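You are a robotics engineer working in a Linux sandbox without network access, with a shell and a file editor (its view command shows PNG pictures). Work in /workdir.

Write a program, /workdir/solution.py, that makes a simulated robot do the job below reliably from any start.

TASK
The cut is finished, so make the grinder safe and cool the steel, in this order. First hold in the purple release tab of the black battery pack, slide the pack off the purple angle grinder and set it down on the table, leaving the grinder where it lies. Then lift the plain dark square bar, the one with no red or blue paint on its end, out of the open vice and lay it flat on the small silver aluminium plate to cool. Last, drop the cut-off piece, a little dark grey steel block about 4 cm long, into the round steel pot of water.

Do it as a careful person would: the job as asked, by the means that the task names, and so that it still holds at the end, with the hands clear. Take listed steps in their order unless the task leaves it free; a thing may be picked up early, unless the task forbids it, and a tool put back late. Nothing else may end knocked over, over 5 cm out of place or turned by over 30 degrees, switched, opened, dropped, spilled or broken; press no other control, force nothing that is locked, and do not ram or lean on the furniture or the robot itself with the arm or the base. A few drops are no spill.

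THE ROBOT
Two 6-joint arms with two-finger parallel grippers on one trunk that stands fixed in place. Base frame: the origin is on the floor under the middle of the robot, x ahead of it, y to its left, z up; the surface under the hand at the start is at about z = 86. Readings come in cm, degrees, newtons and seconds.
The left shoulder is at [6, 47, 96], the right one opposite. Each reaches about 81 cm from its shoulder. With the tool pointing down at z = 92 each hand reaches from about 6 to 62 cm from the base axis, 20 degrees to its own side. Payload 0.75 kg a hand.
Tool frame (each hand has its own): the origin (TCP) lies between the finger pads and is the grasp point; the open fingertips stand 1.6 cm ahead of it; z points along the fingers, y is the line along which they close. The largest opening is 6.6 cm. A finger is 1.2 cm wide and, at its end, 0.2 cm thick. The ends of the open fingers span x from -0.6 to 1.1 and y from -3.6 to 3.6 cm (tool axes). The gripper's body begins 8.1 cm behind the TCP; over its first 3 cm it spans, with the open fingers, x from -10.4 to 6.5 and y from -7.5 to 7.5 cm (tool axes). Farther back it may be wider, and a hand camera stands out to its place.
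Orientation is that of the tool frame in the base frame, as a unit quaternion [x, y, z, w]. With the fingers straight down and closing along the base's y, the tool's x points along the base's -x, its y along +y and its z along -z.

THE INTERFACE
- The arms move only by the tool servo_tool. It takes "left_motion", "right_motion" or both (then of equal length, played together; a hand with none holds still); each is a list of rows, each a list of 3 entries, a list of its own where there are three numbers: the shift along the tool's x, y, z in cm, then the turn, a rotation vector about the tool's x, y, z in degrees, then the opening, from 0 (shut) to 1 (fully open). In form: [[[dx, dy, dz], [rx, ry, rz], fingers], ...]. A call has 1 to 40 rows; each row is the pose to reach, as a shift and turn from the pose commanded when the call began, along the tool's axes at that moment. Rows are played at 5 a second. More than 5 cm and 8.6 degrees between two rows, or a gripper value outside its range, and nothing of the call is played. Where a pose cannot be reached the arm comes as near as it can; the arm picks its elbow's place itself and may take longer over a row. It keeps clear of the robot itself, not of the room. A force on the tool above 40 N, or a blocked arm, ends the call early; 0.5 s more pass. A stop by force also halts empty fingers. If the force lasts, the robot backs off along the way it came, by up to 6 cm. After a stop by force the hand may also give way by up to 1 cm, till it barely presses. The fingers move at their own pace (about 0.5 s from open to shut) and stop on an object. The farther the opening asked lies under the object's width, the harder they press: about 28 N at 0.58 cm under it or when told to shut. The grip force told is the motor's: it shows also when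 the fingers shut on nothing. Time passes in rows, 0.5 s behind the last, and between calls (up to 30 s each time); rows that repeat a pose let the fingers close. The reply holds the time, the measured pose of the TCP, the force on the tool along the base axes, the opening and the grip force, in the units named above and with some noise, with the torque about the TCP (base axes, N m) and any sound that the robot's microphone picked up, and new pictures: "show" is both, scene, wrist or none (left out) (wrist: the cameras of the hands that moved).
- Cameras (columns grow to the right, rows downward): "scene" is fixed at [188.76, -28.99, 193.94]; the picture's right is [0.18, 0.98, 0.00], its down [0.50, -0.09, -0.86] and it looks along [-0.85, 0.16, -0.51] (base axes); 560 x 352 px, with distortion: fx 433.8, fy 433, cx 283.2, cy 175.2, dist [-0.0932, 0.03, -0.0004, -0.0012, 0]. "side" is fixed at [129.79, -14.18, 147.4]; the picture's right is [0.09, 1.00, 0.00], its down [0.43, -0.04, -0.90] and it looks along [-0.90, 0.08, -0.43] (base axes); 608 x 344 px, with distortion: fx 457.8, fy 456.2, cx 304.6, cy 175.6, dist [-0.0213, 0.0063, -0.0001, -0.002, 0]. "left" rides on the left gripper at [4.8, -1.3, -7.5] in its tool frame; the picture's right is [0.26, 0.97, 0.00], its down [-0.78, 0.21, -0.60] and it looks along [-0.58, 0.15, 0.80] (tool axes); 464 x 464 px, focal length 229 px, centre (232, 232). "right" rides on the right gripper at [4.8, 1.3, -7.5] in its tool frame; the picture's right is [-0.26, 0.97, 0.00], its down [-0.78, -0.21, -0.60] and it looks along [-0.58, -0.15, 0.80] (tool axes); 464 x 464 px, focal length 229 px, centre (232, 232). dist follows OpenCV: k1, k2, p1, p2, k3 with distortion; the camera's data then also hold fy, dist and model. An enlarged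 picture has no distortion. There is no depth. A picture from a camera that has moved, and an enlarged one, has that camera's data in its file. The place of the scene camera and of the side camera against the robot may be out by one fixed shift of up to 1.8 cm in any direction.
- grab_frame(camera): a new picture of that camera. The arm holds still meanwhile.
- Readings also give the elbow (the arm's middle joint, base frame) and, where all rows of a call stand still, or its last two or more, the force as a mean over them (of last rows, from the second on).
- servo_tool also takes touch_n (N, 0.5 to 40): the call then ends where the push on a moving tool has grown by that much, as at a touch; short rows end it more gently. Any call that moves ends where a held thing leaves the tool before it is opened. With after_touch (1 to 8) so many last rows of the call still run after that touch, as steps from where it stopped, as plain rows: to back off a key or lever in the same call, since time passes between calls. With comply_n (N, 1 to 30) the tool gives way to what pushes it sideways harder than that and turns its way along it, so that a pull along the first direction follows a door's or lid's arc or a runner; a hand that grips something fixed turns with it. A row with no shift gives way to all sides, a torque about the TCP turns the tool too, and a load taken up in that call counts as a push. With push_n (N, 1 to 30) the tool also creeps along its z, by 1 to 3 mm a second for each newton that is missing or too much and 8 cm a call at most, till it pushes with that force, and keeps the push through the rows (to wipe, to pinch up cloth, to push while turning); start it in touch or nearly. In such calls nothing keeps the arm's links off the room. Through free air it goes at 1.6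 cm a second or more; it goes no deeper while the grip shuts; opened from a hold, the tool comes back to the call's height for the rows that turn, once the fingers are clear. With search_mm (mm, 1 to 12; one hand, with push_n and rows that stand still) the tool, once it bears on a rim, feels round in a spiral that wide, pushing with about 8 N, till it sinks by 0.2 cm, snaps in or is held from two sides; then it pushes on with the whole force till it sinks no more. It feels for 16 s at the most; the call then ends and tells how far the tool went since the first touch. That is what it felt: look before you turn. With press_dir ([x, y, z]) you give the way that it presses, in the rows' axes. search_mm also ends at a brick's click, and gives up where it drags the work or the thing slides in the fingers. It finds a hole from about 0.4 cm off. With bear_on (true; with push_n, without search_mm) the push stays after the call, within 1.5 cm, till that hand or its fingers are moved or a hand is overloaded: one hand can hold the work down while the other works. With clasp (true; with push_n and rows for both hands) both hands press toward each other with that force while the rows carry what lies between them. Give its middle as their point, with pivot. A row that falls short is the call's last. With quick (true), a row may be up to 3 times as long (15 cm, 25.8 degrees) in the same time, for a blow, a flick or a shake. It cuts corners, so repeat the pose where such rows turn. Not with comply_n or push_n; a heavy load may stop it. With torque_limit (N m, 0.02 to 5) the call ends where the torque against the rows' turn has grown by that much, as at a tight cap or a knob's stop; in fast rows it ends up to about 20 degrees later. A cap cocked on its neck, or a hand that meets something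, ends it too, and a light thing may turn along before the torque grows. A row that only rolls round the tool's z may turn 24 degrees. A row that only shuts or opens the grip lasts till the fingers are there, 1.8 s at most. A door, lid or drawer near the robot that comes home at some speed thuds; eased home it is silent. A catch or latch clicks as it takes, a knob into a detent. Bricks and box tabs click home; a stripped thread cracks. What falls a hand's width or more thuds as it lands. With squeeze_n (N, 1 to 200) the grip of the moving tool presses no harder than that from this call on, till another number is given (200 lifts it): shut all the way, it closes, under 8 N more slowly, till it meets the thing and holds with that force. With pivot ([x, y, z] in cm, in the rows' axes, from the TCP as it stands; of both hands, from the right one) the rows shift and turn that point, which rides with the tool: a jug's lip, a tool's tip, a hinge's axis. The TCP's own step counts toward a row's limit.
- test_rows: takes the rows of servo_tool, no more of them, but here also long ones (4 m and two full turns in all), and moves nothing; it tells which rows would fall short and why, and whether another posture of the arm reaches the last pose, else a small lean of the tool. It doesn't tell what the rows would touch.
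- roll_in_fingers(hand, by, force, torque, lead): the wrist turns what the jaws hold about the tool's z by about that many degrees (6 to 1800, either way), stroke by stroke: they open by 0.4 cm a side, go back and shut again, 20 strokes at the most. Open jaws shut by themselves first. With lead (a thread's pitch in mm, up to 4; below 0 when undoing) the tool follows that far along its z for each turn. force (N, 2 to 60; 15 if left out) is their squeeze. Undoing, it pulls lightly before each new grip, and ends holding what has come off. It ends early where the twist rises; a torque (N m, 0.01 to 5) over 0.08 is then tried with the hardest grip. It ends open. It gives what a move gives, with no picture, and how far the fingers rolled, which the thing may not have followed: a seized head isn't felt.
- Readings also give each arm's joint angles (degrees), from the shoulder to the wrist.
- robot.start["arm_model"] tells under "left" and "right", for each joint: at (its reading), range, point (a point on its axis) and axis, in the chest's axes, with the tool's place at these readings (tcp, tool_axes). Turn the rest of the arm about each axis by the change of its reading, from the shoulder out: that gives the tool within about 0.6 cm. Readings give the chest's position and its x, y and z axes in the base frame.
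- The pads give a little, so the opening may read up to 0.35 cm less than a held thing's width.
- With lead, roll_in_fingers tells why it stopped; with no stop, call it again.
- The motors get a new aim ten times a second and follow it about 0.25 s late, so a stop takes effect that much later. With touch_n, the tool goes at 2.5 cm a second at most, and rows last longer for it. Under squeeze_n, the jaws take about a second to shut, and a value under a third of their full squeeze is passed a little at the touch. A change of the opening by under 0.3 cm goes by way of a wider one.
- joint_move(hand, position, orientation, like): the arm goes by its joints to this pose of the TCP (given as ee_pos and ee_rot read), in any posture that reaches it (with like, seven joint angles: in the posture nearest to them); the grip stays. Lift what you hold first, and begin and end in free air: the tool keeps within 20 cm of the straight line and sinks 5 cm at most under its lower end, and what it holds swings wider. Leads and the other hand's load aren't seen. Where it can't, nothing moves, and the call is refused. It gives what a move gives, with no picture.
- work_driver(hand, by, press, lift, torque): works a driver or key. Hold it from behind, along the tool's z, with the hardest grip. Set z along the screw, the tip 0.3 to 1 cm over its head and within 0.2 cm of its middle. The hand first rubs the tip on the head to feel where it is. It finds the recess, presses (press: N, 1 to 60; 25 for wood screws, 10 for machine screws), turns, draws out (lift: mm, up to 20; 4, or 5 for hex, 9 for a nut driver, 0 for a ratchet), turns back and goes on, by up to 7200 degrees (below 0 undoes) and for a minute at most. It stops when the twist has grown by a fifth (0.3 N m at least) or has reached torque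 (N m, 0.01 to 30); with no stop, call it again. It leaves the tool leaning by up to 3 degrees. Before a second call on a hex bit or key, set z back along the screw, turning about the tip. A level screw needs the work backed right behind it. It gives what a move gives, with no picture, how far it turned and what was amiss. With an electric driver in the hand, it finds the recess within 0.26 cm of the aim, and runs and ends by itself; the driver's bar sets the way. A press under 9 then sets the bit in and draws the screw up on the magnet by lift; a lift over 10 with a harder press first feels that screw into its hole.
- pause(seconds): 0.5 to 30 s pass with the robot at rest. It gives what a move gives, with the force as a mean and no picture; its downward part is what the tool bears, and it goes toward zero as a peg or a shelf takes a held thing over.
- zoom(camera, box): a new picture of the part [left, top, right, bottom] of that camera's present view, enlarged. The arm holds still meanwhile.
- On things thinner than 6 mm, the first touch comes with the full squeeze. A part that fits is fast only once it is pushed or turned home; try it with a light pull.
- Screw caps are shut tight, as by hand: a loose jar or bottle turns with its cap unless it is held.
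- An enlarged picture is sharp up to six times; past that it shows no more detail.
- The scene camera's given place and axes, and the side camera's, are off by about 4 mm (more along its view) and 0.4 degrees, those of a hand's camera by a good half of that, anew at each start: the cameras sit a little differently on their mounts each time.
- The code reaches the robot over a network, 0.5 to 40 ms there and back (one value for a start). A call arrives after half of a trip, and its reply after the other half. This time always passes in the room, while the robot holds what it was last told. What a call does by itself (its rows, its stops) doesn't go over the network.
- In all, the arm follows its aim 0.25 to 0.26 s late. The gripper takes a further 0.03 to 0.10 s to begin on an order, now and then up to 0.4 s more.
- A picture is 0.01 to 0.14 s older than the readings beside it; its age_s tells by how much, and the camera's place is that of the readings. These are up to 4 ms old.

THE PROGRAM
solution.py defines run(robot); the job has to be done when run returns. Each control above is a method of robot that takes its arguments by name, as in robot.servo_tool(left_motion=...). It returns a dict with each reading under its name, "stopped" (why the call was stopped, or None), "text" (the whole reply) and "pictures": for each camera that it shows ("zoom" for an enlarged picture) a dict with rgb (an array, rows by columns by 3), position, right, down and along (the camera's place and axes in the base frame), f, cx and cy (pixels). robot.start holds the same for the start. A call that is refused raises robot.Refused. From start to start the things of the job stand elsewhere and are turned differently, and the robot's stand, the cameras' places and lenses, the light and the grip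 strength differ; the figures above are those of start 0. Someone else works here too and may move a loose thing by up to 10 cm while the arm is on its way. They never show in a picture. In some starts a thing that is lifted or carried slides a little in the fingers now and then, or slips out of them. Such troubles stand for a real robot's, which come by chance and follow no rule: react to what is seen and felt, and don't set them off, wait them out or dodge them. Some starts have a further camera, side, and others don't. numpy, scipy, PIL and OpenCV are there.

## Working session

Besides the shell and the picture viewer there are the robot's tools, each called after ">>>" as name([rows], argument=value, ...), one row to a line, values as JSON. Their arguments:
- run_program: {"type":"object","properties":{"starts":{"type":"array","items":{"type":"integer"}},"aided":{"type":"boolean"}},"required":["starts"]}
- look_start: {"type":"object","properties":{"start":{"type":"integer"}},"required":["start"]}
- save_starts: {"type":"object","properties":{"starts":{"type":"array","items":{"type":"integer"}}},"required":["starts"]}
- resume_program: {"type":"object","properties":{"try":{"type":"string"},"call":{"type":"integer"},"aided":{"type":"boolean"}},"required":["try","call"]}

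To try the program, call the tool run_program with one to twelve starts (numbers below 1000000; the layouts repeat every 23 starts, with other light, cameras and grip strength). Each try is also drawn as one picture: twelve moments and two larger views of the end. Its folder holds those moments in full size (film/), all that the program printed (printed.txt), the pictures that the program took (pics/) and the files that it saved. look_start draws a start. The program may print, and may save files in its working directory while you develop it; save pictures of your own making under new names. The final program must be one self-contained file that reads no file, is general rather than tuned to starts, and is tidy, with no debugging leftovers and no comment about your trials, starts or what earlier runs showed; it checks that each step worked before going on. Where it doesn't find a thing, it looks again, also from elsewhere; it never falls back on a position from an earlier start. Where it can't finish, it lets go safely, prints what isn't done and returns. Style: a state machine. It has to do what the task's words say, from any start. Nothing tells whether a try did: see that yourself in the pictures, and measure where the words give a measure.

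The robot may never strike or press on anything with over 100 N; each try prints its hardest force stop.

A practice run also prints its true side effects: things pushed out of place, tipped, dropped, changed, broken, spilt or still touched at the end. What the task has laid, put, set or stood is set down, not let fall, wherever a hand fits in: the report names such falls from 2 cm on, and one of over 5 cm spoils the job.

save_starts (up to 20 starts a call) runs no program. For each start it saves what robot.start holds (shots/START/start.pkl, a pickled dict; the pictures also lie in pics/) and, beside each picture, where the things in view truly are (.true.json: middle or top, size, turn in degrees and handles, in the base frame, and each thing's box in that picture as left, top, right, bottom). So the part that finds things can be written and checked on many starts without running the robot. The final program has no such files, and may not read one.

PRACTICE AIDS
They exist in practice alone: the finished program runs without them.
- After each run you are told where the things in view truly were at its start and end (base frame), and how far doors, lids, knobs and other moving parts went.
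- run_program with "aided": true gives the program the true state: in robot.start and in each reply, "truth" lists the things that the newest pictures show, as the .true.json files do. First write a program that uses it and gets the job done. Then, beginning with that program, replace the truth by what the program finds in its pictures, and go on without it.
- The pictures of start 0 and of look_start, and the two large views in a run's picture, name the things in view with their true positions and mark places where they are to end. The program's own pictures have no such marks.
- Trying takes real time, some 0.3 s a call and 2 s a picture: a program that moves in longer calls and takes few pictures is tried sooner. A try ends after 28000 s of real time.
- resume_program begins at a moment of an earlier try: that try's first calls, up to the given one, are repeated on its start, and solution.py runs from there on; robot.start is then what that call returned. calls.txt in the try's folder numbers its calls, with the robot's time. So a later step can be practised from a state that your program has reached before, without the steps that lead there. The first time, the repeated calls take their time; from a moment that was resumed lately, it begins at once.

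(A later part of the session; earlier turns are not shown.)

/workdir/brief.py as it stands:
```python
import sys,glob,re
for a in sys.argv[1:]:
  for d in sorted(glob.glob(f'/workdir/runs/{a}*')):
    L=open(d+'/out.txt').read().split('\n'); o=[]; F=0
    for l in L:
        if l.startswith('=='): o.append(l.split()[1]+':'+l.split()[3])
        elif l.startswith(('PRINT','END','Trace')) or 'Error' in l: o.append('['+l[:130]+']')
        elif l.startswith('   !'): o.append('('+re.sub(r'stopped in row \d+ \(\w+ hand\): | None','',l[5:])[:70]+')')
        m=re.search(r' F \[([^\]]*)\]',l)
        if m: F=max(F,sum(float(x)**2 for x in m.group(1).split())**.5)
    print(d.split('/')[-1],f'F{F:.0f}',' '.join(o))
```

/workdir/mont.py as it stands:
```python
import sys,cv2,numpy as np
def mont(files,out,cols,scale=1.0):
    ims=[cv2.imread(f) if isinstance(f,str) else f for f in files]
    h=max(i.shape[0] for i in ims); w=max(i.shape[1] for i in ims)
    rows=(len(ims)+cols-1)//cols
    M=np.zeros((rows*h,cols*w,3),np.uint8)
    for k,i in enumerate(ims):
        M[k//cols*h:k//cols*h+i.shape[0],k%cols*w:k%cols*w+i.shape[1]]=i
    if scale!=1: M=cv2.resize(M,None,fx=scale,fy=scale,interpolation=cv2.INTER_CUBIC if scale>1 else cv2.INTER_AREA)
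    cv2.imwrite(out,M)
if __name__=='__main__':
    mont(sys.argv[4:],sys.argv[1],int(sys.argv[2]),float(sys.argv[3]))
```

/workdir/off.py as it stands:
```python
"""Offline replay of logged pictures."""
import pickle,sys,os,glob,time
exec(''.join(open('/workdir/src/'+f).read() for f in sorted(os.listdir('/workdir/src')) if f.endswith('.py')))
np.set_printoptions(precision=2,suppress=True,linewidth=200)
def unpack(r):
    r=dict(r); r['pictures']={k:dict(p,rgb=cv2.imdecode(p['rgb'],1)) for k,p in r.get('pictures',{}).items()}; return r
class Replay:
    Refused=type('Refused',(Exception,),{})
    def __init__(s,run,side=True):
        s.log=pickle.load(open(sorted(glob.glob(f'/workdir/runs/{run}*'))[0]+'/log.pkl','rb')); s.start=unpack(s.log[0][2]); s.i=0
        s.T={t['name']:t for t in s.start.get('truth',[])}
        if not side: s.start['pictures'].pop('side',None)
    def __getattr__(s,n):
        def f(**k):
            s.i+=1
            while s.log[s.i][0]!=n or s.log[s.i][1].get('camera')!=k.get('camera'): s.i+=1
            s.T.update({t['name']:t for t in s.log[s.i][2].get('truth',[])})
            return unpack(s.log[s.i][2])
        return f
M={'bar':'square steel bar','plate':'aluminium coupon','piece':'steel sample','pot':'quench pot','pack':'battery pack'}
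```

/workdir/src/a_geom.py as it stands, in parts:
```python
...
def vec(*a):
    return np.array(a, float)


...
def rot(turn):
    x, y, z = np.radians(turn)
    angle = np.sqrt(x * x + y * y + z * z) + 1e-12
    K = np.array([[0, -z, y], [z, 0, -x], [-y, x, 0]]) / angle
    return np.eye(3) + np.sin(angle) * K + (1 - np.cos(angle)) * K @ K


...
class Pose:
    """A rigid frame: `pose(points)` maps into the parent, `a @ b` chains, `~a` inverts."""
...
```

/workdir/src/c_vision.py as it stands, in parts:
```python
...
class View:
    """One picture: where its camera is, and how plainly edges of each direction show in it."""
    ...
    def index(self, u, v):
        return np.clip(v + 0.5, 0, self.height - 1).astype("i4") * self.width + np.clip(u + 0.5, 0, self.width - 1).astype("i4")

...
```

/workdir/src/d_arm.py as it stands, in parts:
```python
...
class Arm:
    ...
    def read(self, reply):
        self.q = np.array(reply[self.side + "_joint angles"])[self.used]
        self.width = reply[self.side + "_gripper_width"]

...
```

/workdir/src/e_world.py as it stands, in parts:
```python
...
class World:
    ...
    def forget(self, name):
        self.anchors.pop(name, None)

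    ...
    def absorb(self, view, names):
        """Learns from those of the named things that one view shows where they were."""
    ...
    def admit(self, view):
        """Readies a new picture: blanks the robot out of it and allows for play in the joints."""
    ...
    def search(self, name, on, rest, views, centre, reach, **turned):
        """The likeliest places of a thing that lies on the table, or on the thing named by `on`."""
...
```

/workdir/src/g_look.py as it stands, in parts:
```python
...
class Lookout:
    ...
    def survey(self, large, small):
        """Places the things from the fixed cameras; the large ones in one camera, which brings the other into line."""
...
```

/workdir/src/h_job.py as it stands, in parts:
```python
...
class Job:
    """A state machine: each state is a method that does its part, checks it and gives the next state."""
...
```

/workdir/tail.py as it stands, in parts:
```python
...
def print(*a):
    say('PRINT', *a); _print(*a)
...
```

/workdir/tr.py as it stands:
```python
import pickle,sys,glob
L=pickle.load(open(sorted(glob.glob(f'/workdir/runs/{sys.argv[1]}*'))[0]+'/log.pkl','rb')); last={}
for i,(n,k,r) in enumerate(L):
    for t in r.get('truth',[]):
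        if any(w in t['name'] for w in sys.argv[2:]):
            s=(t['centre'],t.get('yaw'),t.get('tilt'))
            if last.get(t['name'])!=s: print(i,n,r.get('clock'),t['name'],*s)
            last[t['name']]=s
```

>>> run_program(starts=[0,2,3,11,12,16], aided=true)

```text
start 0: the program ran to its end; ended at 275 s after 115 calls; force stops 0; side effects: none; picture: runs/032_start0/film.png
truly, at the start (base frame, cm): angle grinder middle [52.4, -34.7, 90.8], turned 0.0 degrees; square steel bar middle [47.6, -7.5, 95.1], turned 90.0 degrees; aluminium coupon middle [39.6, 24.0, 86.2], turned 44.0 degrees; steel sample middle [34.1, 8.0, 86.6], turned -49.0 degrees; quench pot middle [33.0, -10.0, 92.5], turned 90.0 degrees; battery release tab middle [35.5, -30.5, 96.2], turned to -0.0 degrees (shut 0.0, open 14.0); battery pack middle [38.3, -30.5, 92.1], turned 0.0 degrees; ear defenders middle [40.0, 60.0, 90.1], turned 90.0 degrees; vice jaw middle [54.0, -10.0, 92.5], slid to 3.0 (shut 0.0, open 3.2); cut-off disc middle [65.4, -30.5, 94.3], turned to 0.0 degrees (shut 0.0, open 360.0); vice screw handle middle [65.0, -10.0, 91.6], turned to 2700.0 degrees (shut 0.0, open 2880.0)
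truly, at the end (base frame, cm): angle grinder middle [52.4, -34.7, 90.8], turned 0.0 degrees; square steel bar middle [39.4, 24.0, 87.0], turned 44.0 degrees; aluminium coupon middle [39.0, 24.4, 86.2], turned 43.0 degrees; steel sample middle [34.9, -12.5, 87.0], turned -33.0 degrees; quench pot middle [33.0, -10.0, 92.5], turned 90.0 degrees; battery release tab middle [35.5, -30.5, 96.2], turned to -0.0 degrees (shut 0.0, open 14.0); battery pack middle [38.3, -30.5, 92.1], turned 0.0 degrees; ear defenders middle [40.0, 60.0, 90.1], turned 90.0 degrees
truly, parts that move: battery release tab turns from 0 (shut) to 14 (open) degrees: -0 at the start, -0 to -0 on the way, -0 at the end; vice jaw slides from 0 (shut) to 32 (open) mm: 30 at the start, 30 to 30 on the way, 30 at the end; cut-off disc turns from 0 (shut) to 360 (open) degrees: 0 at the start, 0 to 0 on the way, 0 at the end; vice screw handle turns from 0 (shut) to 2880 (open) degrees: 2700 at the start, 2700 to 2700 on the way, 2700 at the end
lay_bar: dev drop

start 2: the program ran to its end; ended at 599 s after 169 calls; force stops 0; side effects: square bar was dropped, not set down; square bar doesn't lie flat; square steel bar was let fall 11 cm into its place; picture: runs/032_start2/film.png
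truly, at the start (base frame, cm): angle grinder middle [52.4, -29.7, 90.8], turned 0.0 degrees; square steel bar middle [47.6, -2.5, 95.1], turned 90.0 degrees; aluminium coupon middle [42.8, 28.5, 86.2], turned -66.0 degrees; steel sample middle [39.0, 14.8, 86.6], turned 155.0 degrees; quench pot middle [33.0, -5.0, 92.5], turned 90.0 degrees; battery release tab middle [35.5, -25.5, 96.2], turned to -0.0 degrees (shut 0.0, open 14.0); battery pack middle [38.3, -25.5, 92.1], turned 0.0 degrees; vice jaw middle [54.0, -5.0, 92.5], slid to 3.0 (shut 0.0, open 3.2)
truly, at the end (base frame, cm): angle grinder middle [52.4, -29.7, 90.8], turned 0.0 degrees; square steel bar middle [49.2, 6.8, 91.6], turned 88.0 degrees; aluminium coupon middle [42.8, 28.5, 86.2], turned -66.0 degrees; steel sample middle [39.0, 14.8, 86.6], turned 155.0 degrees; quench pot middle [33.0, -5.0, 92.5], turned 90.0 degrees; battery release tab middle [35.5, -25.5, 96.2], turned to -0.0 degrees (shut 0.0, open 14.0); battery pack middle [38.3, -25.5, 92.1], turned 0.0 degrees; ear defenders middle [40.0, 65.0, 90.1], turned 90.0 degrees
truly, parts that move: battery release tab turns from 0 (shut) to 14 (open) degrees: -0 at the start, -0 to -0 on the way, -0 at the end; vice jaw slides from 0 (shut) to 32 (open) mm: 30 at the start, 30 to 30 on the way, 30 at the end; grinder switch slides from 0 (shut) to 12 (open) mm: 0 at the start, 0 to 0 on the way, 0 at the end; cut-off disc turns from 0 (shut) to 360 (open) degrees: 0 at the start, 0 to 0 on the way, 0 at the end; vice screw handle turns from 0 (shut) to 2880 (open) degrees: 2700 at the start, 2700 to 2700 on the way, 2700 at the end
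lay_bar: dev drop
grip_bar: the fingers shut to 0.2 cm, which is no proper grip on the bar
find_bar: the bar is nowhere to be seen
Not done: the bar is not laid on the plate
Not done: the piece is not in the pot

start 3: the program ran to its end; ended at 240 s after 104 calls; force stops 0; side effects: none; picture: runs/032_start3/film.png
truly, at the start (base frame, cm): angle grinder middle [52.4, -24.7, 90.8], turned 0.0 degrees; square steel bar middle [47.6, 2.5, 95.1], turned 90.0 degrees; aluminium coupon middle [38.4, 27.3, 86.2], turned 172.0 degrees; steel sample middle [38.4, 10.5, 86.6], turned 120.0 degrees; quench pot middle [33.0, 0.0, 92.5], turned 90.0 degrees; battery release tab middle [35.5, -20.5, 96.2], turned to -0.0 degrees (shut 0.0, open 14.0); battery pack middle [38.3, -20.5, 92.1], turned 0.0 degrees; vice jaw middle [54.0, 0.0, 92.5], slid to 3.0 (shut 0.0, open 3.2)
truly, at the end (base frame, cm): angle grinder middle [52.4, -24.7, 90.8], turned 0.0 degrees; square steel bar middle [38.2, 27.2, 87.0], turned -38.0 degrees; aluminium coupon middle [38.4, 27.3, 86.2], turned 172.0 degrees; steel sample middle [33.2, -0.1, 87.0], turned 114.0 degrees; quench pot middle [33.0, 0.0, 92.5], turned 90.0 degrees; battery release tab middle [35.5, -20.5, 96.2], turned to -0.0 degrees (shut 0.0, open 14.0); battery pack middle [38.3, -20.5, 92.1], turned 0.0 degrees; ear defenders middle [40.0, 70.0, 90.1], turned 90.0 degrees
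truly, parts that move: battery release tab turns from 0 (shut) to 14 (open) degrees: -0 at the start, -0 to -0 on the way, -0 at the end; vice jaw slides from 0 (shut) to 32 (open) mm: 30 at the start, 30 to 30 on the way, 30 at the end; grinder switch slides from 0 (shut) to 12 (open) mm: 0 at the start, 0 to 0 on the way, 0 at the end; vice screw handle turns from 0 (shut) to 2880 (open) degrees: 2700 at the start, 2700 to 2700 on the way, 2700 at the end; cut-off disc turns from 0 (shut) to 360 (open) degrees: 0 at the start, 0 to 0 on the way, 0 at the end
lay_bar: dev drop

start 11: the program ran to its end; ended at 245 s after 111 calls; force stops 0; side effects: none; picture: runs/032_start11/film.png
truly, at the start (base frame, cm): angle grinder middle [52.4, -24.7, 90.8], turned 0.0 degrees; square steel bar middle [47.6, 2.5, 95.1], turned 90.0 degrees; aluminium coupon middle [52.6, 30.9, 86.2], turned 92.0 degrees; steel sample middle [43.9, 9.5, 86.6], turned -50.0 degrees; quench pot middle [33.0, 0.0, 92.5], turned 90.0 degrees; battery release tab middle [35.5, -20.5, 96.2], turned to -0.0 degrees (shut 0.0, open 14.0); battery pack middle [38.3, -20.5, 92.1], turned 0.0 degrees; vice jaw middle [54.0, 0.0, 92.5], slid to 3.0 (shut 0.0, open 3.2)
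truly, at the end (base frame, cm): angle grinder middle [52.4, -24.7, 90.8], turned 0.0 degrees; square steel bar middle [52.0, 30.6, 87.0], turned 93.0 degrees; aluminium coupon middle [52.3, 30.7, 86.2], turned 93.0 degrees; steel sample middle [33.4, -1.2, 87.0], turned -64.0 degrees; quench pot middle [33.0, 0.0, 92.5], turned 90.0 degrees; battery release tab middle [35.5, -20.5, 96.2], turned to -0.0 degrees (shut 0.0, open 14.0); battery pack middle [38.3, -20.5, 92.1], turned 0.0 degrees; ear defenders middle [40.0, 70.0, 90.1], turned 90.0 degrees
truly, parts that move: battery release tab turns from 0 (shut) to 14 (open) degrees: -0 at the start, -0 to -0 on the way, -0 at the end; vice jaw slides from 0 (shut) to 32 (open) mm: 30 at the start, 30 to 30 on the way, 30 at the end; vice screw handle turns from 0 (shut) to 2880 (open) degrees: 2700 at the start, 2700 to 2700 on the way, 2700 at the end; cut-off disc turns from 0 (shut) to 360 (open) degrees: 0 at the start, 0 to 0 on the way, 0 at the end
lay_bar: dev drop

start 12: the program ran to its end; ended at 335 s after 125 calls; force stops 0; side effects: none; picture: runs/032_start12/film.png
truly, at the start (base frame, cm): angle grinder middle [57.4, -29.7, 90.8], turned 0.0 degrees; square steel bar middle [52.6, -2.5, 95.1], turned 90.0 degrees; aluminium coupon middle [57.8, 27.7, 86.2], turned 113.0 degrees; steel sample middle [34.9, 5.7, 86.6], turned 18.0 degrees; quench pot middle [38.0, -5.0, 92.5], turned 90.0 degrees; battery release tab middle [40.5, -25.5, 96.2], turned to -0.0 degrees (shut 0.0, open 14.0); battery pack middle [43.3, -25.5, 92.1], turned 0.0 degrees; ear defenders middle [45.0, 65.0, 90.1], turned 90.0 degrees; vice jaw middle [59.0, -5.0, 92.5], slid to 3.0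 (shut 0.0, open 3.2)
truly, at the end (base frame, cm): angle grinder middle [57.4, -29.7, 90.8], turned 0.0 degrees; square steel bar middle [57.7, 27.5, 87.0], turned 113.0 degrees; aluminium coupon middle [58.6, 27.6, 86.2], turned 114.0 degrees; steel sample middle [38.3, -5.6, 87.0], turned 50.0 degrees; quench pot middle [38.0, -5.0, 92.5], turned 90.0 degrees; battery release tab middle [40.5, -25.5, 96.2], turned to -0.0 degrees (shut 0.0, open 14.0); battery pack middle [43.3, -25.5, 92.1], turned 0.0 degrees; ear defenders middle [45.0, 65.0, 90.1], turned 90.0 degrees
truly, parts that move: battery release tab turns from 0 (shut) to 14 (open) degrees: -0 at the start, -0 to -0 on the way, -0 at the end; vice jaw slides from 0 (shut) to 32 (open) mm: 30 at the start, 30 to 30 on the way, 30 at the end; grinder switch slides from 0 (shut) to 12 (open) mm: 0 at the start, 0 to 0 on the way, 0 at the end; vice screw handle turns from 0 (shut) to 2880 (open) degrees: 2700 at the start, 2700 to 2700 on the way, 2700 at the end; cut-off disc turns from 0 (shut) to 360 (open) degrees: 0 at the start, 0 to 0 on the way, 0 at the end
lay_bar: dev drop
grip_piece: there is no way to grip the piece

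start 16: the program ran to its end; ended at 299 s after 124 calls; force stops 0; side effects: none; picture: runs/032_start16/film.png
truly, at the start (base frame, cm): angle grinder middle [52.4, -19.7, 90.8], turned 0.0 degrees; square steel bar middle [47.6, 7.5, 95.1], turned 90.0 degrees; aluminium coupon middle [45.1, 37.1, 86.2], turned -103.0 degrees; steel sample middle [29.2, 22.2, 86.6], turned -120.0 degrees; quench pot middle [33.0, 5.0, 92.5], turned 90.0 degrees; battery release tab middle [35.5, -15.5, 96.2], turned to -0.0 degrees (shut 0.0, open 14.0); battery pack middle [38.3, -15.5, 92.1], turned 0.0 degrees; vice jaw middle [54.0, 5.0, 92.5], slid to 3.0 (shut 0.0, open 3.2); grinder switch middle [54.6, -18.9, 89.6], slid to 0.0 (shut 0.0, open 1.2); cut-off disc middle [65.4, -15.5, 94.3], turned to 0.0 degrees (shut 0.0, open 360.0)
truly, at the end (base frame, cm): angle grinder middle [52.4, -19.7, 90.8], turned 0.0 degrees; square steel bar middle [44.6, 37.0, 87.0], turned 78.0 degrees; aluminium coupon middle [44.6, 37.1, 86.2], turned -102.0 degrees; steel sample middle [32.5, 5.0, 87.0], turned -165.0 degrees; quench pot middle [33.0, 5.0, 92.5], turned 90.0 degrees; battery release tab middle [35.5, -15.5, 96.2], turned to -0.0 degrees (shut 0.0, open 14.0); battery pack middle [38.3, -15.5, 92.1], turned 0.0 degrees; ear defenders middle [40.0, 75.0, 90.1], turned 90.0 degrees
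truly, parts that move: battery release tab turns from 0 (shut) to 14 (open) degrees: -0 at the start, -0 to -0 on the way, -0 at the end; vice jaw slides from 0 (shut) to 32 (open) mm: 30 at the start, 30 to 30 on the way, 30 at the end; grinder switch slides from 0 (shut) to 12 (open) mm: 0 at the start, 0 to 0 on the way, 0 at the end; cut-off disc turns from 0 (shut) to 360 (open) degrees: 0 at the start, 0 to 0 on the way, 0 at the end; vice screw handle turns from 0 (shut) to 2880 (open) degrees: 2700 at the start, 2700 to 2700 on the way, 2700 at the end
lay_bar: dev drop
```

```bash
cd /workdir; python brief.py 032 | cut -c1-900; for r in runs/032*; do echo $r; grep "STAGE\|DROP\|inpot" $r/out.txt | cut -c1-220; python tr.py ${r#runs/} square | tail -n +3 | awk '{$2="";$3="";$4="";$5="";$6=""; printf "%s;",$0}' | cut -c1-500; echo; done
```

```text
032_start0 F33 survey:0 find_bar:4 grip_bar:6 [PRINT lay_bar: dev drop] recover:26 find_bar:27 grip_bar:35 grip_bar:39 lay_bar:49 check_bar:69 find_piece:77 grip_piece:77 drop_piece:85 check_piece:98 finish:114 [END t 507]
032_start11 F26 survey:0 find_bar:4 grip_bar:8 [PRINT lay_bar: dev drop] recover:28 find_bar:30 grip_bar:38 lay_bar:49 check_bar:66 find_piece:74 grip_piece:74 drop_piece:84 check_piece:98 finish:109 [END t 488]
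032_start12 F35 survey:0 find_bar:4 grip_bar:6 [PRINT lay_bar: dev drop] recover:27 find_bar:28 grip_bar:36 lay_bar:44 check_bar:63 find_piece:65 grip_piece:67 grip_piece:73 [PRINT grip_piece: there is no way to grip the piece] recover:80 find_piece:81 grip_piece:83 drop_piece:97 check_piece:110 finish:123 [END t 617]
032_start16 F27 survey:0 find_bar:4 grip_bar:6 [PRINT lay_bar: dev drop] recover:27 find_bar:29 grip_bar:37 lay_bar:46 check_bar:61 find_piece:69 grip_piece:89 drop_piece:98 check_piece:112 finish:122 [END t 606]
032_start2 F31 survey:0 find_bar:4 grip_bar:6 [PRINT lay_bar: dev drop] recover:24 find_bar:25 grip_bar:71 grip_bar:74 [PRINT grip_bar: the fingers shut to 0.2 cm, which is no proper grip on the bar] recover:81 find_bar:83 [PRINT find_bar: the bar is nowhere to be seen] recover:166 give_up:167 finish:168 [PRINT Not done: the bar is not laid on the plate] [PRINT Not done: the piece is not in the pot] [END t 1007]
032_start3 F23 survey:0 find_bar:4 grip_bar:6 (25 thud) [PRINT lay_bar: dev drop] recover:26 find_bar:27 grip_bar:29 lay_bar:39 check_bar:59 find_piece:61 grip_piece:61 drop_piece:77 check_piece:91 finish:102 [END t 458]
runs/032_start0
STAGE 1
DROP at [ 48.08   1.31 101.16]
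   inpot 0.43[-6.9   6.84 88.71][0.] 0.43[  1.22   4.8  -54.86][0.46] 0.43[ 0.18  0.42 -6.27][0.46]
   inpot 0.44[-7.    6.84 84.43][0. 0.] 0.43[-6.06 -2.54 -7.71][0.12 0.  ] 0.31[ 2.3  -2.66 61.58][0.03 0.  ]
   inpot 0.50[ -7.11  -2.09 -19.13][0.06 0.   0.  ] 0.36[-0.15  0.03 -4.13][0.31 0.53 0.47] 0.31[-6.29  7.71 75.15][0. 0. 0.]
23      [47.9, -7.2, 97.4] 91.0 1;24      [48.1, -4.5, 100.3] 91.0 1;25      [49.4, 7.1, 87.3] 81.0 89;48      [49.3, 7.1, 90.0] 80.0 89;49      [49.7, 9.5, 93.3] 80.0 89;52      [39.8, 24.4, 94.8] 44.0 89;56      [39.8, 24.1, 89.8] 44.0 89;60      [39.8, 24.0, 88.4] 44.0 89;61      [39.8, 23.9, 87.9] 44.0 89;62      [39.8, 23.9, 87.5] 44.0 89;63      [39.8, 23.8, 87.4] 44.0 89;64      [39.8, 23.8, 87.1] 44.0 89;68      [39.4, 24.0, 87.0] 44.0 90;

runs/032_start11
STAGE 0
DROP at [47.15  8.   98.41]
   inpot 0.72[-0.35 -0.34 -0.29][0.87] 0.48[ -4.69   6.12 -84.58][0.42] 0.37[ 3.53  5.34 12.57][0.11]
   inpot 0.73[-0.3  -0.34 -0.29][0.87 0.87] 0.48[ -5.12   5.82 -76.73][0. 0.] 0.42[-5.34 -4.16 22.56][0. 0.]
24      [47.7, 2.7, 97.2] 90.0 1;25      [47.8, 5.2, 100.6] 90.0 1;26      [47.6, 3.0, 97.7] 90.0 1;27      [48.6, 3.1, 95.1] 89.0 90;47      [48.5, 3.0, 95.1] 90.0 90;48      [48.5, 3.0, 97.3] 89.0 90;49      [48.6, 5.3, 100.4] 89.0 90;51      [48.6, 5.3, 100.5] 89.0 90;52      [52.5, 31.2, 94.1] 92.0 90;55      [52.4, 31.2, 94.0] 92.0 90;56      [52.3, 30.9, 89.0] 92.0 90;60      [52.2, 30.8, 87.4] 92.0 91;61      [52.2, 30.7, 87.2] 92.0 91;62      [52.2, 30.7, 87.2] 92.0 90;63      [52.3, 30.

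runs/032_start12
STAGE 1
DROP at [ 52.39   5.63 101.45]
   inpot 0.69[-0.71 -0.44 -2.14][0.77] 0.53[-5.31 -4.28 86.42][0.] 0.41[  3.27  -4.64 -11.43][0.08]
   inpot 0.71[-0.71 -0.28  1.43][0.83 0.86] 0.51[-5.55 -4.3  85.72][0. 0.] 0.35[ 1.93 -1.68 36.43][0.38 0.38]
24      [52.6, -2.2, 97.6] 91.0 1;25      [52.6, 0.2, 100.7] 91.0 1;26      [52.9, 11.8, 87.3] 106.0 91;42      [52.5, 11.7, 87.4] 106.0 90;43      [52.4, 11.7, 89.4] 106.0 91;44      [51.6, 13.9, 92.7] 106.0 91;47      [57.3, 28.2, 95.3] 112.0 90;49      [57.3, 28.3, 95.3] 112.0 90;51      [57.4, 28.0, 89.9] 113.0 91;55      [57.3, 27.8, 88.5] 113.0 91;56      [57.1, 27.8, 87.8] 113.0 91;57      [57.2, 27.8, 87.6] 113.0 91;58      [57.2, 27.7, 87.6] 113.0 91;59      [57.3, 27.7, 87.6] 113.0 91;

runs/032_start16
STAGE 0
DROP at [47.89 13.66 98.5 ]
   inpot 0.81[ 0.02  0.09 -0.  ][0.97] 0.54[ -4.6   -4.43 -59.29][0.] 0.32[ -0.68   2.97 -37.15][0.38]
   inpot 0.84[-0.23  0.05 -0.  ][0.91 0.98] 0.42[-3.71  5.23 14.28][0.   0.22] 0.39[ -3.99  -5.09 -62.86][0. 0.]
24      [47.8, 10.2, 100.5] 90.0 1;25      [48.0, 8.1, 97.7] 90.0 1;26      [48.0, 8.5, 95.1] 89.0 0;44      [48.1, 8.5, 95.1] 89.0 0;45      [48.2, 8.6, 97.4] 89.0 1;46      [48.2, 11.0, 100.5] 89.0 1;47      [45.6, 37.2, 94.3] 77.0 1;50      [45.5, 37.2, 94.2] 77.0 1;51      [44.9, 37.1, 89.6] 76.0 0;54      [44.9, 37.0, 89.6] 76.0 0;55      [45.0, 37.0, 88.0] 77.0 0;56      [44.9, 37.0, 87.7] 77.0 0;58      [44.9, 37.0, 87.7] 77.0 1;60      [44.6, 37.0, 87.0] 78.0 0;

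runs/032_start2
STAGE 2
DROP at [ 49.31  11.13 105.86]
20      [47.9, -2.7, 97.3] 90.0 1;21      [47.8, -0.3, 100.4] 90.0 1;22      [49.5, 5.7, 105.1] 94.0 1;23      [49.3, 6.6, 91.7] 88.0 28;81      [49.2, 6.6, 91.7] 88.0 28;82      [49.2, 6.8, 91.6] 88.0 28;

runs/032_start3
STAGE 3
DROP at [ 44.35  23.24 112.56]
   inpot 0.73[-0.32 -0.04 -0.43][0.9] 0.47[ -5.2    4.64 -72.59][0.] 0.35[-2.    5.14 78.86][0.38]
   inpot 0.63[-0.38 -0.05  1.71][0.89 0.73] 0.45[ -4.52   5.27 -84.72][0.16 0.  ] 0.41[-5.18 -4.77 20.28][0. 0.]
22      [47.7, 2.5, 97.7] 90.0 1;23      [47.6, 4.7, 101.0] 90.0 1;24      [41.1, 19.7, 110.4] 44.0 20;25      [41.0, 21.0, 87.0] 63.0 89;37      [41.0, 21.1, 87.0] 63.0 90;38      [40.9, 21.1, 89.7] 63.0 89;39      [41.9, 23.1, 93.0] 63.0 89;40      [42.0, 23.1, 93.0] 63.0 89;42      [38.1, 27.0, 102.9] -29.0 89;43      [38.4, 26.9, 94.1] -38.0 90;47      [38.4, 27.3, 89.4] -38.0 90;50      [38.4, 27.3, 89.3] -38.0 90;51      [38.3, 27.1, 87.9] -38.0 90;52      [38.3, 27.1, 87.3] -38.0 90;53   
```

```bash
cd /workdir && grep -n "== grip_piece call 67" -A26 runs/032_start12/out.txt | cut -c1-200; grep -n "DROP" -A40 runs/032_start2/out.txt | cut -c1-180 | grep -v "view"; cat t6.py
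```

```text
131:== grip_piece call 67 t 371
132-   grip ('left', array([0.  , 0.  , 1.96]), array([-0.  , -0.41, -0.91]), array([-0.  , -0.91,  0.41]), np.float64(6.2))
133-   raised [ 0.18  0.03 10.01] [ 0.15  0.01 10.  ]
134-   go left [33.5   8.23 94.35] z [ 0.13 -0.39 -0.91] q [ 52.  12. 101.   9.  44. 152.] err [-0.32  0.03  0.13]
135-   view 32 call 70 left pot 0.74/14 piece 0.86/23 [-0.95 -0.25  0.05  2.35  1.07  1.86] 0.48
136-   firm piece True 0.86 0.00 [-0.47 -0.18  0.63]
137-   sees piece True 0.86 [-0.47 -0.18  0.63]
138-   firm piece True 0.86 0.00 [-0.47 -0.18  0.63]
139-      line 71 [34.04  6.68 90.7 ] err [-0.18  0.09 -0.26] [-0.17  0.61  0.23] F [-7.  11.1  1.9] w 6.15
140-   firm piece False 0.04 0.00 [-6.17 -1.28  3.63]
141-   leads piece 0.67[-13.26  -3.51   8.57] 0.50[-0.38 -0.09 -0.  ] 0.48[ 1.8   2.25 21.43]
142-   sees piece True 0.91 [-13.21  -3.49   7.74]
143-   view 33 call 72 left pot 0.79/14 piece 0.91/17 [-0.95 -0.24  0.09  2.33  1.06  1.85] 0.51
144-   firm piece True 0.91 0.00 [-13.21  -3.49   7.74]
145-   sees piece True 0.91 [-13.21  -3.49   7.74]
146-      line 73 [33.52  8.22 94.35] err [-0.06 -0.24 -0.16] [ 0.42  0.05 -0.09] F [ 0.3 -0.8 -9.9] w 6.15
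147-== grip_piece call 73 t 404
148-   grip ('right', array([0.  , 0.  , 1.96]), array([ 0.41,  0.  , -0.91]), array([-0.91,  0.  , -0.41]), np.float64(3.4000000000000004))
149-   raised [0.08 0.03 5.  ] [ 0.01 -0.07  4.99]
150-   go right [ 22.26  -5.57 103.85] z [ 0.17  0.3  -0.94] q [70.  4. 92. -4. 65. 11.] err [-0.01 -0.07 -0.14]
151-   firm piece False 0.03 0.00 [-13.16  -3.43   7.76]
152-   leads piece 0.69[-0.33 -0.07 -0.72] 0.48[ -0.79  -6.67 -42.85] 0.46[-5.57 -6.69 10.71]
153-   sees piece True 0.79 [-0.34 -0.1   0.94]
154-   view 34 call 80 scene vice 0.86/174 pot 0.80/119 piece 0.83/21
155-   view 35 call 80 side grind 1.08/9 vice 0.76/70 pot 0.90/74 piece 0.85/23
156-   view 36 call 80 right vice 0.80/14 pot 0.68/45 plate 0.57/23 piece 0.54/10 bar 0.77/29 [ 0.27 -0.16  0.02 -0.64  0.96  0.79] 0.44
157-   grip None
42:DROP at [ 49.31  11.13 105.86]
43-      grip 2.20 2.15
44-      grip 0 0.00
45-PRINT lay_bar: dev drop
46-== recover call 24 t 236
47-      grip 3.40 3.40
48-   let go
49-== find_bar call 25 t 237
50-   firm bar False 0.05 0.00 [ 0.3  -0.91  5.94]
51-   leads bar 0.57[-0.9  -0.58 -6.43] 0.44[-1.2  -6.01 -2.46] 0.37[ -5.46   1.1  -32.55]
52-   sees bar True 0.54 [-0.95 -0.83 -6.45]
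55-   firm plate True 0.94 0.00 [0.32 0.28 0.13]
56-   firm bar False 0.54 0.00 [-0.95 -0.83 -6.45]
59-   firm bar False 0.56 0.00 [-0.93 -0.8  -6.3 ]
60-   go left [ 39.49  10.93 103.85] z [ 0.3  -0.17 -0.94] q [51. 13. 79. -9. 69. 24.] err [-0.11 -0.03  0.61]
64-   firm bar False 0.42 0.00 [-1.11 -0.81 -6.21]
65-   leads bar 0.41[-1.38 -2.48 -6.43] 0.32[-2.67 -7.88 -9.19] 0.31[ 5.48 -3.44 22.58]
66-   sees bar False 0.42 [-1.11 -0.81 -6.21]
67-   go left [ 48.37  16.13 103.8 ] z [-0.   -0.64 -0.77] q [ 24.  21.  74.  36.  72. 107.] err [ 0.17 -0.    0.42]
71-   firm bar False 0.51 0.00 [-1.15 -0.85 -6.18]
72-   leads bar 0.51[-1.17 -0.71 -6.43] 0.42[-2.22 -6.11 -7.45] 0.38[-1.74 -8.69 -2.46]
73-   sees bar False 0.51 [-1.15 -0.85 -6.18]
78-   leads bar 0.56[-1.51 -2.74 -7.1 ] 0.46[ 31.03 -59.23  87.54] 0.43[24.61 45.38  0.99]
79-   go left [ 35.48   3.86 108.4 ] z [ 0.64  0.   -0.77] q [  70.   20.   66.  -40.   79. -106.] err [-0.06 -0.04  0.36]
from off import *
import off
def one(a):
    run,side=a
    rb=Replay(run,side); J=Job(rb); out=[]
    f=Lookout.leads
    def g(s,n,*a,**k):
        r=f(s,n,*a,**k); t=rb.T.get(M.get(n))
        if t:
            ok=[np.linalg.norm((p.p-t['centre'])[:2])<2.2 for _,p in r]
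            out.append(f"{n} {max([x for (x,_),o in zip(r,ok) if o],default=0):.2f}/{max([x for (x,_),o in zip(r,ok) if not o],default=0):.2f}")
        else: out.append(f'{n[:7]} {r[0][0]:.2f}')
        return r
    Lookout.leads=g; t=time.time(); J.survey(); Lookout.leads=f
    return f"{run} {len(J.eyes.fixed)} {time.time()-t:.0f}s "+'  '.join(out)
if __name__=='__main__':
    from multiprocessing import Pool
    runs=[os.path.basename(d) for a in sys.argv[1:] for d in sorted(glob.glob(f'runs/{a}*'))]
    with Pool(os.cpu_count()) as p:
        for l in p.imap(one,[(r,s) for r in runs for s in (True,False)]): print(l,flush=True)
```

```bash
cd /workdir && python - <<'E'
import cv2,numpy as np,glob
from mont import mont
fs=sorted(glob.glob('runs/032_start2/o[0-9]*.jpg'))
import re
t=open('runs/032_start2/out.txt').read(); i=t.index('DROP'); vs=re.findall(r'view (\d+) call (\d+) (\w+)',t[i:])[:12]; print(vs)
ims=['runs/032_start12/o033.jpg']+[f'runs/032_start2/o{int(v[0]):03d}.jpg' for v in vs[:5]]
mont(ims,'v/m.png',3,0.8)
E
```

```text
[('11', '27', 'scene'), ('12', '27', 'side'), ('13', '29', 'scene'), ('14', '29', 'side'), ('15', '34', 'scene'), ('16', '34', 'side'), ('17', '34', 'left'), ('18', '39', 'scene'), ('19', '39', 'side'), ('20', '39', 'left'), ('21', '43', 'scene'), ('22', '43', 'scene')]
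```

View /workdir/v/m.png

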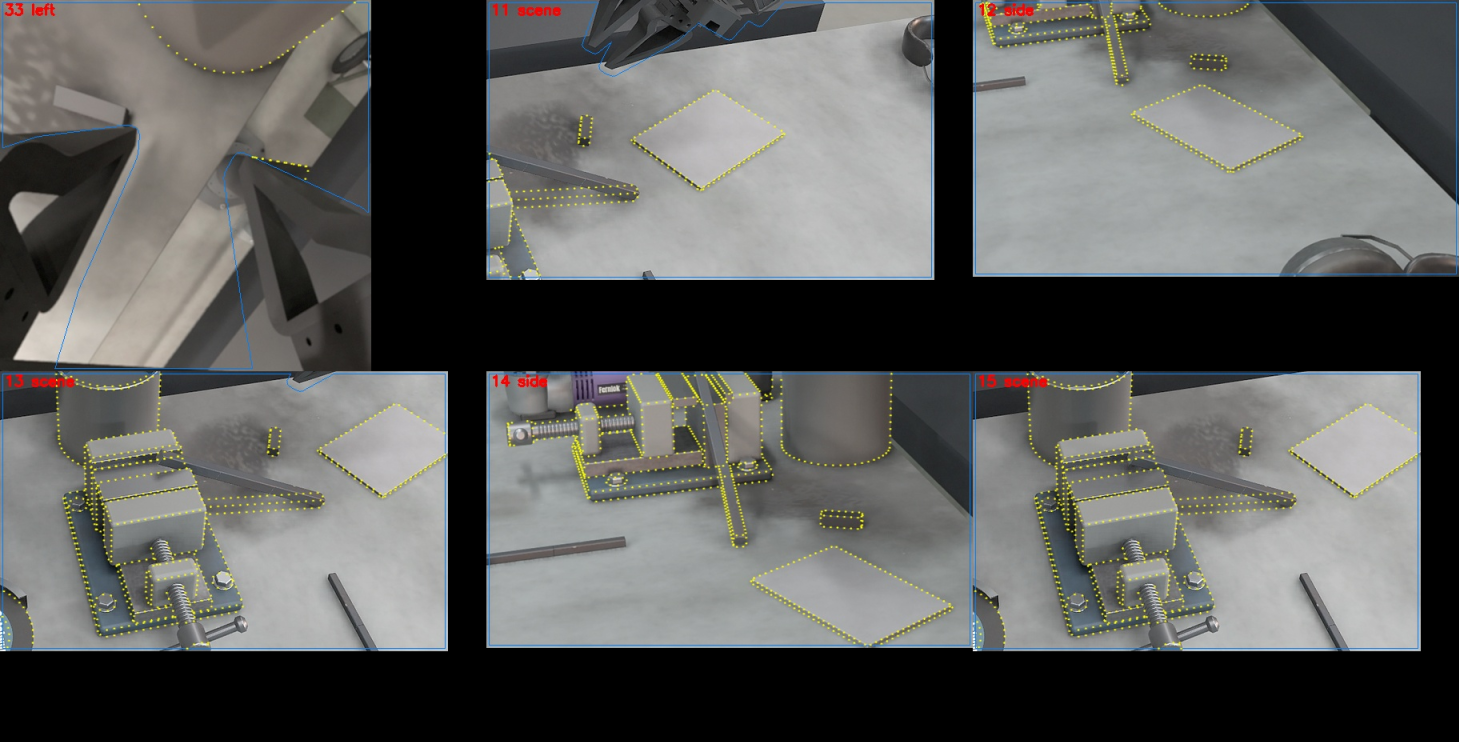

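```bash
cd /workdir && cat > t12.py <<'E'
from off import *
cv2.setNumThreads(1)
rb=Replay('032_start2'); J=Job(rb); J.survey(); W=J.world; W.forget('bar')
def view(i,cam):
    r=unpack(rb.log[i][2]); p=list(r['pictures'].values())[0]
    for j in range(i,0,-1):
        if rb.log[j][0]=='servo_tool':
            for a in W.arms.values(): a.read(rb.log[j][2])
            break
    v=View(cam,p); W.admit(v); W.absorb(v,list(W.anchors)); return v
for i,c in ((9,'scene'),(10,'side'),(11,'left')):
    if rb.log[i][0]!='servo_tool' and rb.log[i][1]['camera']==c: view(i,c)
vs=[view(32,'scene'),view(33,'side'),view(34,'left')]
for name,views in (('all',vs),('noside',[vs[0],vs[2]])):
  for th in (-28,4,12,20,24,26,28,30,32,36,44,60):
    t=time.time(); rest=Pose(11*abs(np.sin(np.radians(th)))*Z,rot(th*Y))
    r=W.search('bar',None,rest,views,vec(49,8,86),8); print(name,th,f'{time.time()-t:.1f}s',[(round(x,2),p.p.round(1),round(p.yaw)) for x,p in r[:1]],flush=True)
E
python t12.py
```

```text
all -28 5.0s [(0.88, array([49.5,  6.6, 91.2]), -92)]
all 4 3.9s [(0.46, array([48.7,  5.7, 86.8]), 85)]
all 12 3.5s [(0.44, array([45.8,  6.8, 88.3]), 68)]
all 20 3.8s [(0.54, array([48.6,  6.2, 89.8]), 84)]
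all 24 3.8s [(0.71, array([48.5,  6.5, 90.5]), 83)]
all 26 3.8s [(0.72, array([49.2,  6.8, 90.8]), 86)]
all 28 3.7s [(0.87, array([49.4,  6.6, 91.2]), 88)]
all 30 3.7s [(0.76, array([49.6,  6.4, 91.5]), 89)]
all 32 3.8s [(0.62, array([49. ,  6.8, 91.8]), 85)]
all 36 2.5s [(0.5, array([50.1,  4.4, 92.5]), 94)]
all 44 2.7s [(0.28, array([46.9,  8.4, 93.6]), 69)]
all 60 2.8s [(0.13, array([50.9, 14.4, 95.5]), 93)]
noside -28 2.0s [(0.87, array([49.5,  6.6, 91.2]), -92)]
noside 4 4.0s [(0.44, array([44.2,  7.1, 86.8]), 59)]
noside 12 2.1s [(0.61, array([45.8,  6.6, 88.3]), 68)]
noside 20 2.2s [(0.66, array([47.5,  6.4, 89.8]), 77)]
noside 24 2.6s [(0.68, array([48.4,  6.4, 90.5]), 82)]
noside 26 2.3s [(0.68, array([49.2,  6.8, 90.8]), 86)]
noside 28 2.2s [(0.86, array([49.5,  6.6, 91.2]), 88)]
noside 30 2.2s [(0.74, array([49.6,  6.4, 91.5]), 90)]
noside 32 2.3s [(0.66, array([49.8,  6. , 91.8]), 94)]
noside 36 2.0s [(0.51, array([50.1,  4.4, 92.5]), 94)]
noside 44 1.8s [(0.27, array([46.8,  8.4, 93.6]), 68)]
noside 60 1.5s [(0.11, array([58. ,  4.6, 95.5]), -21)]
```

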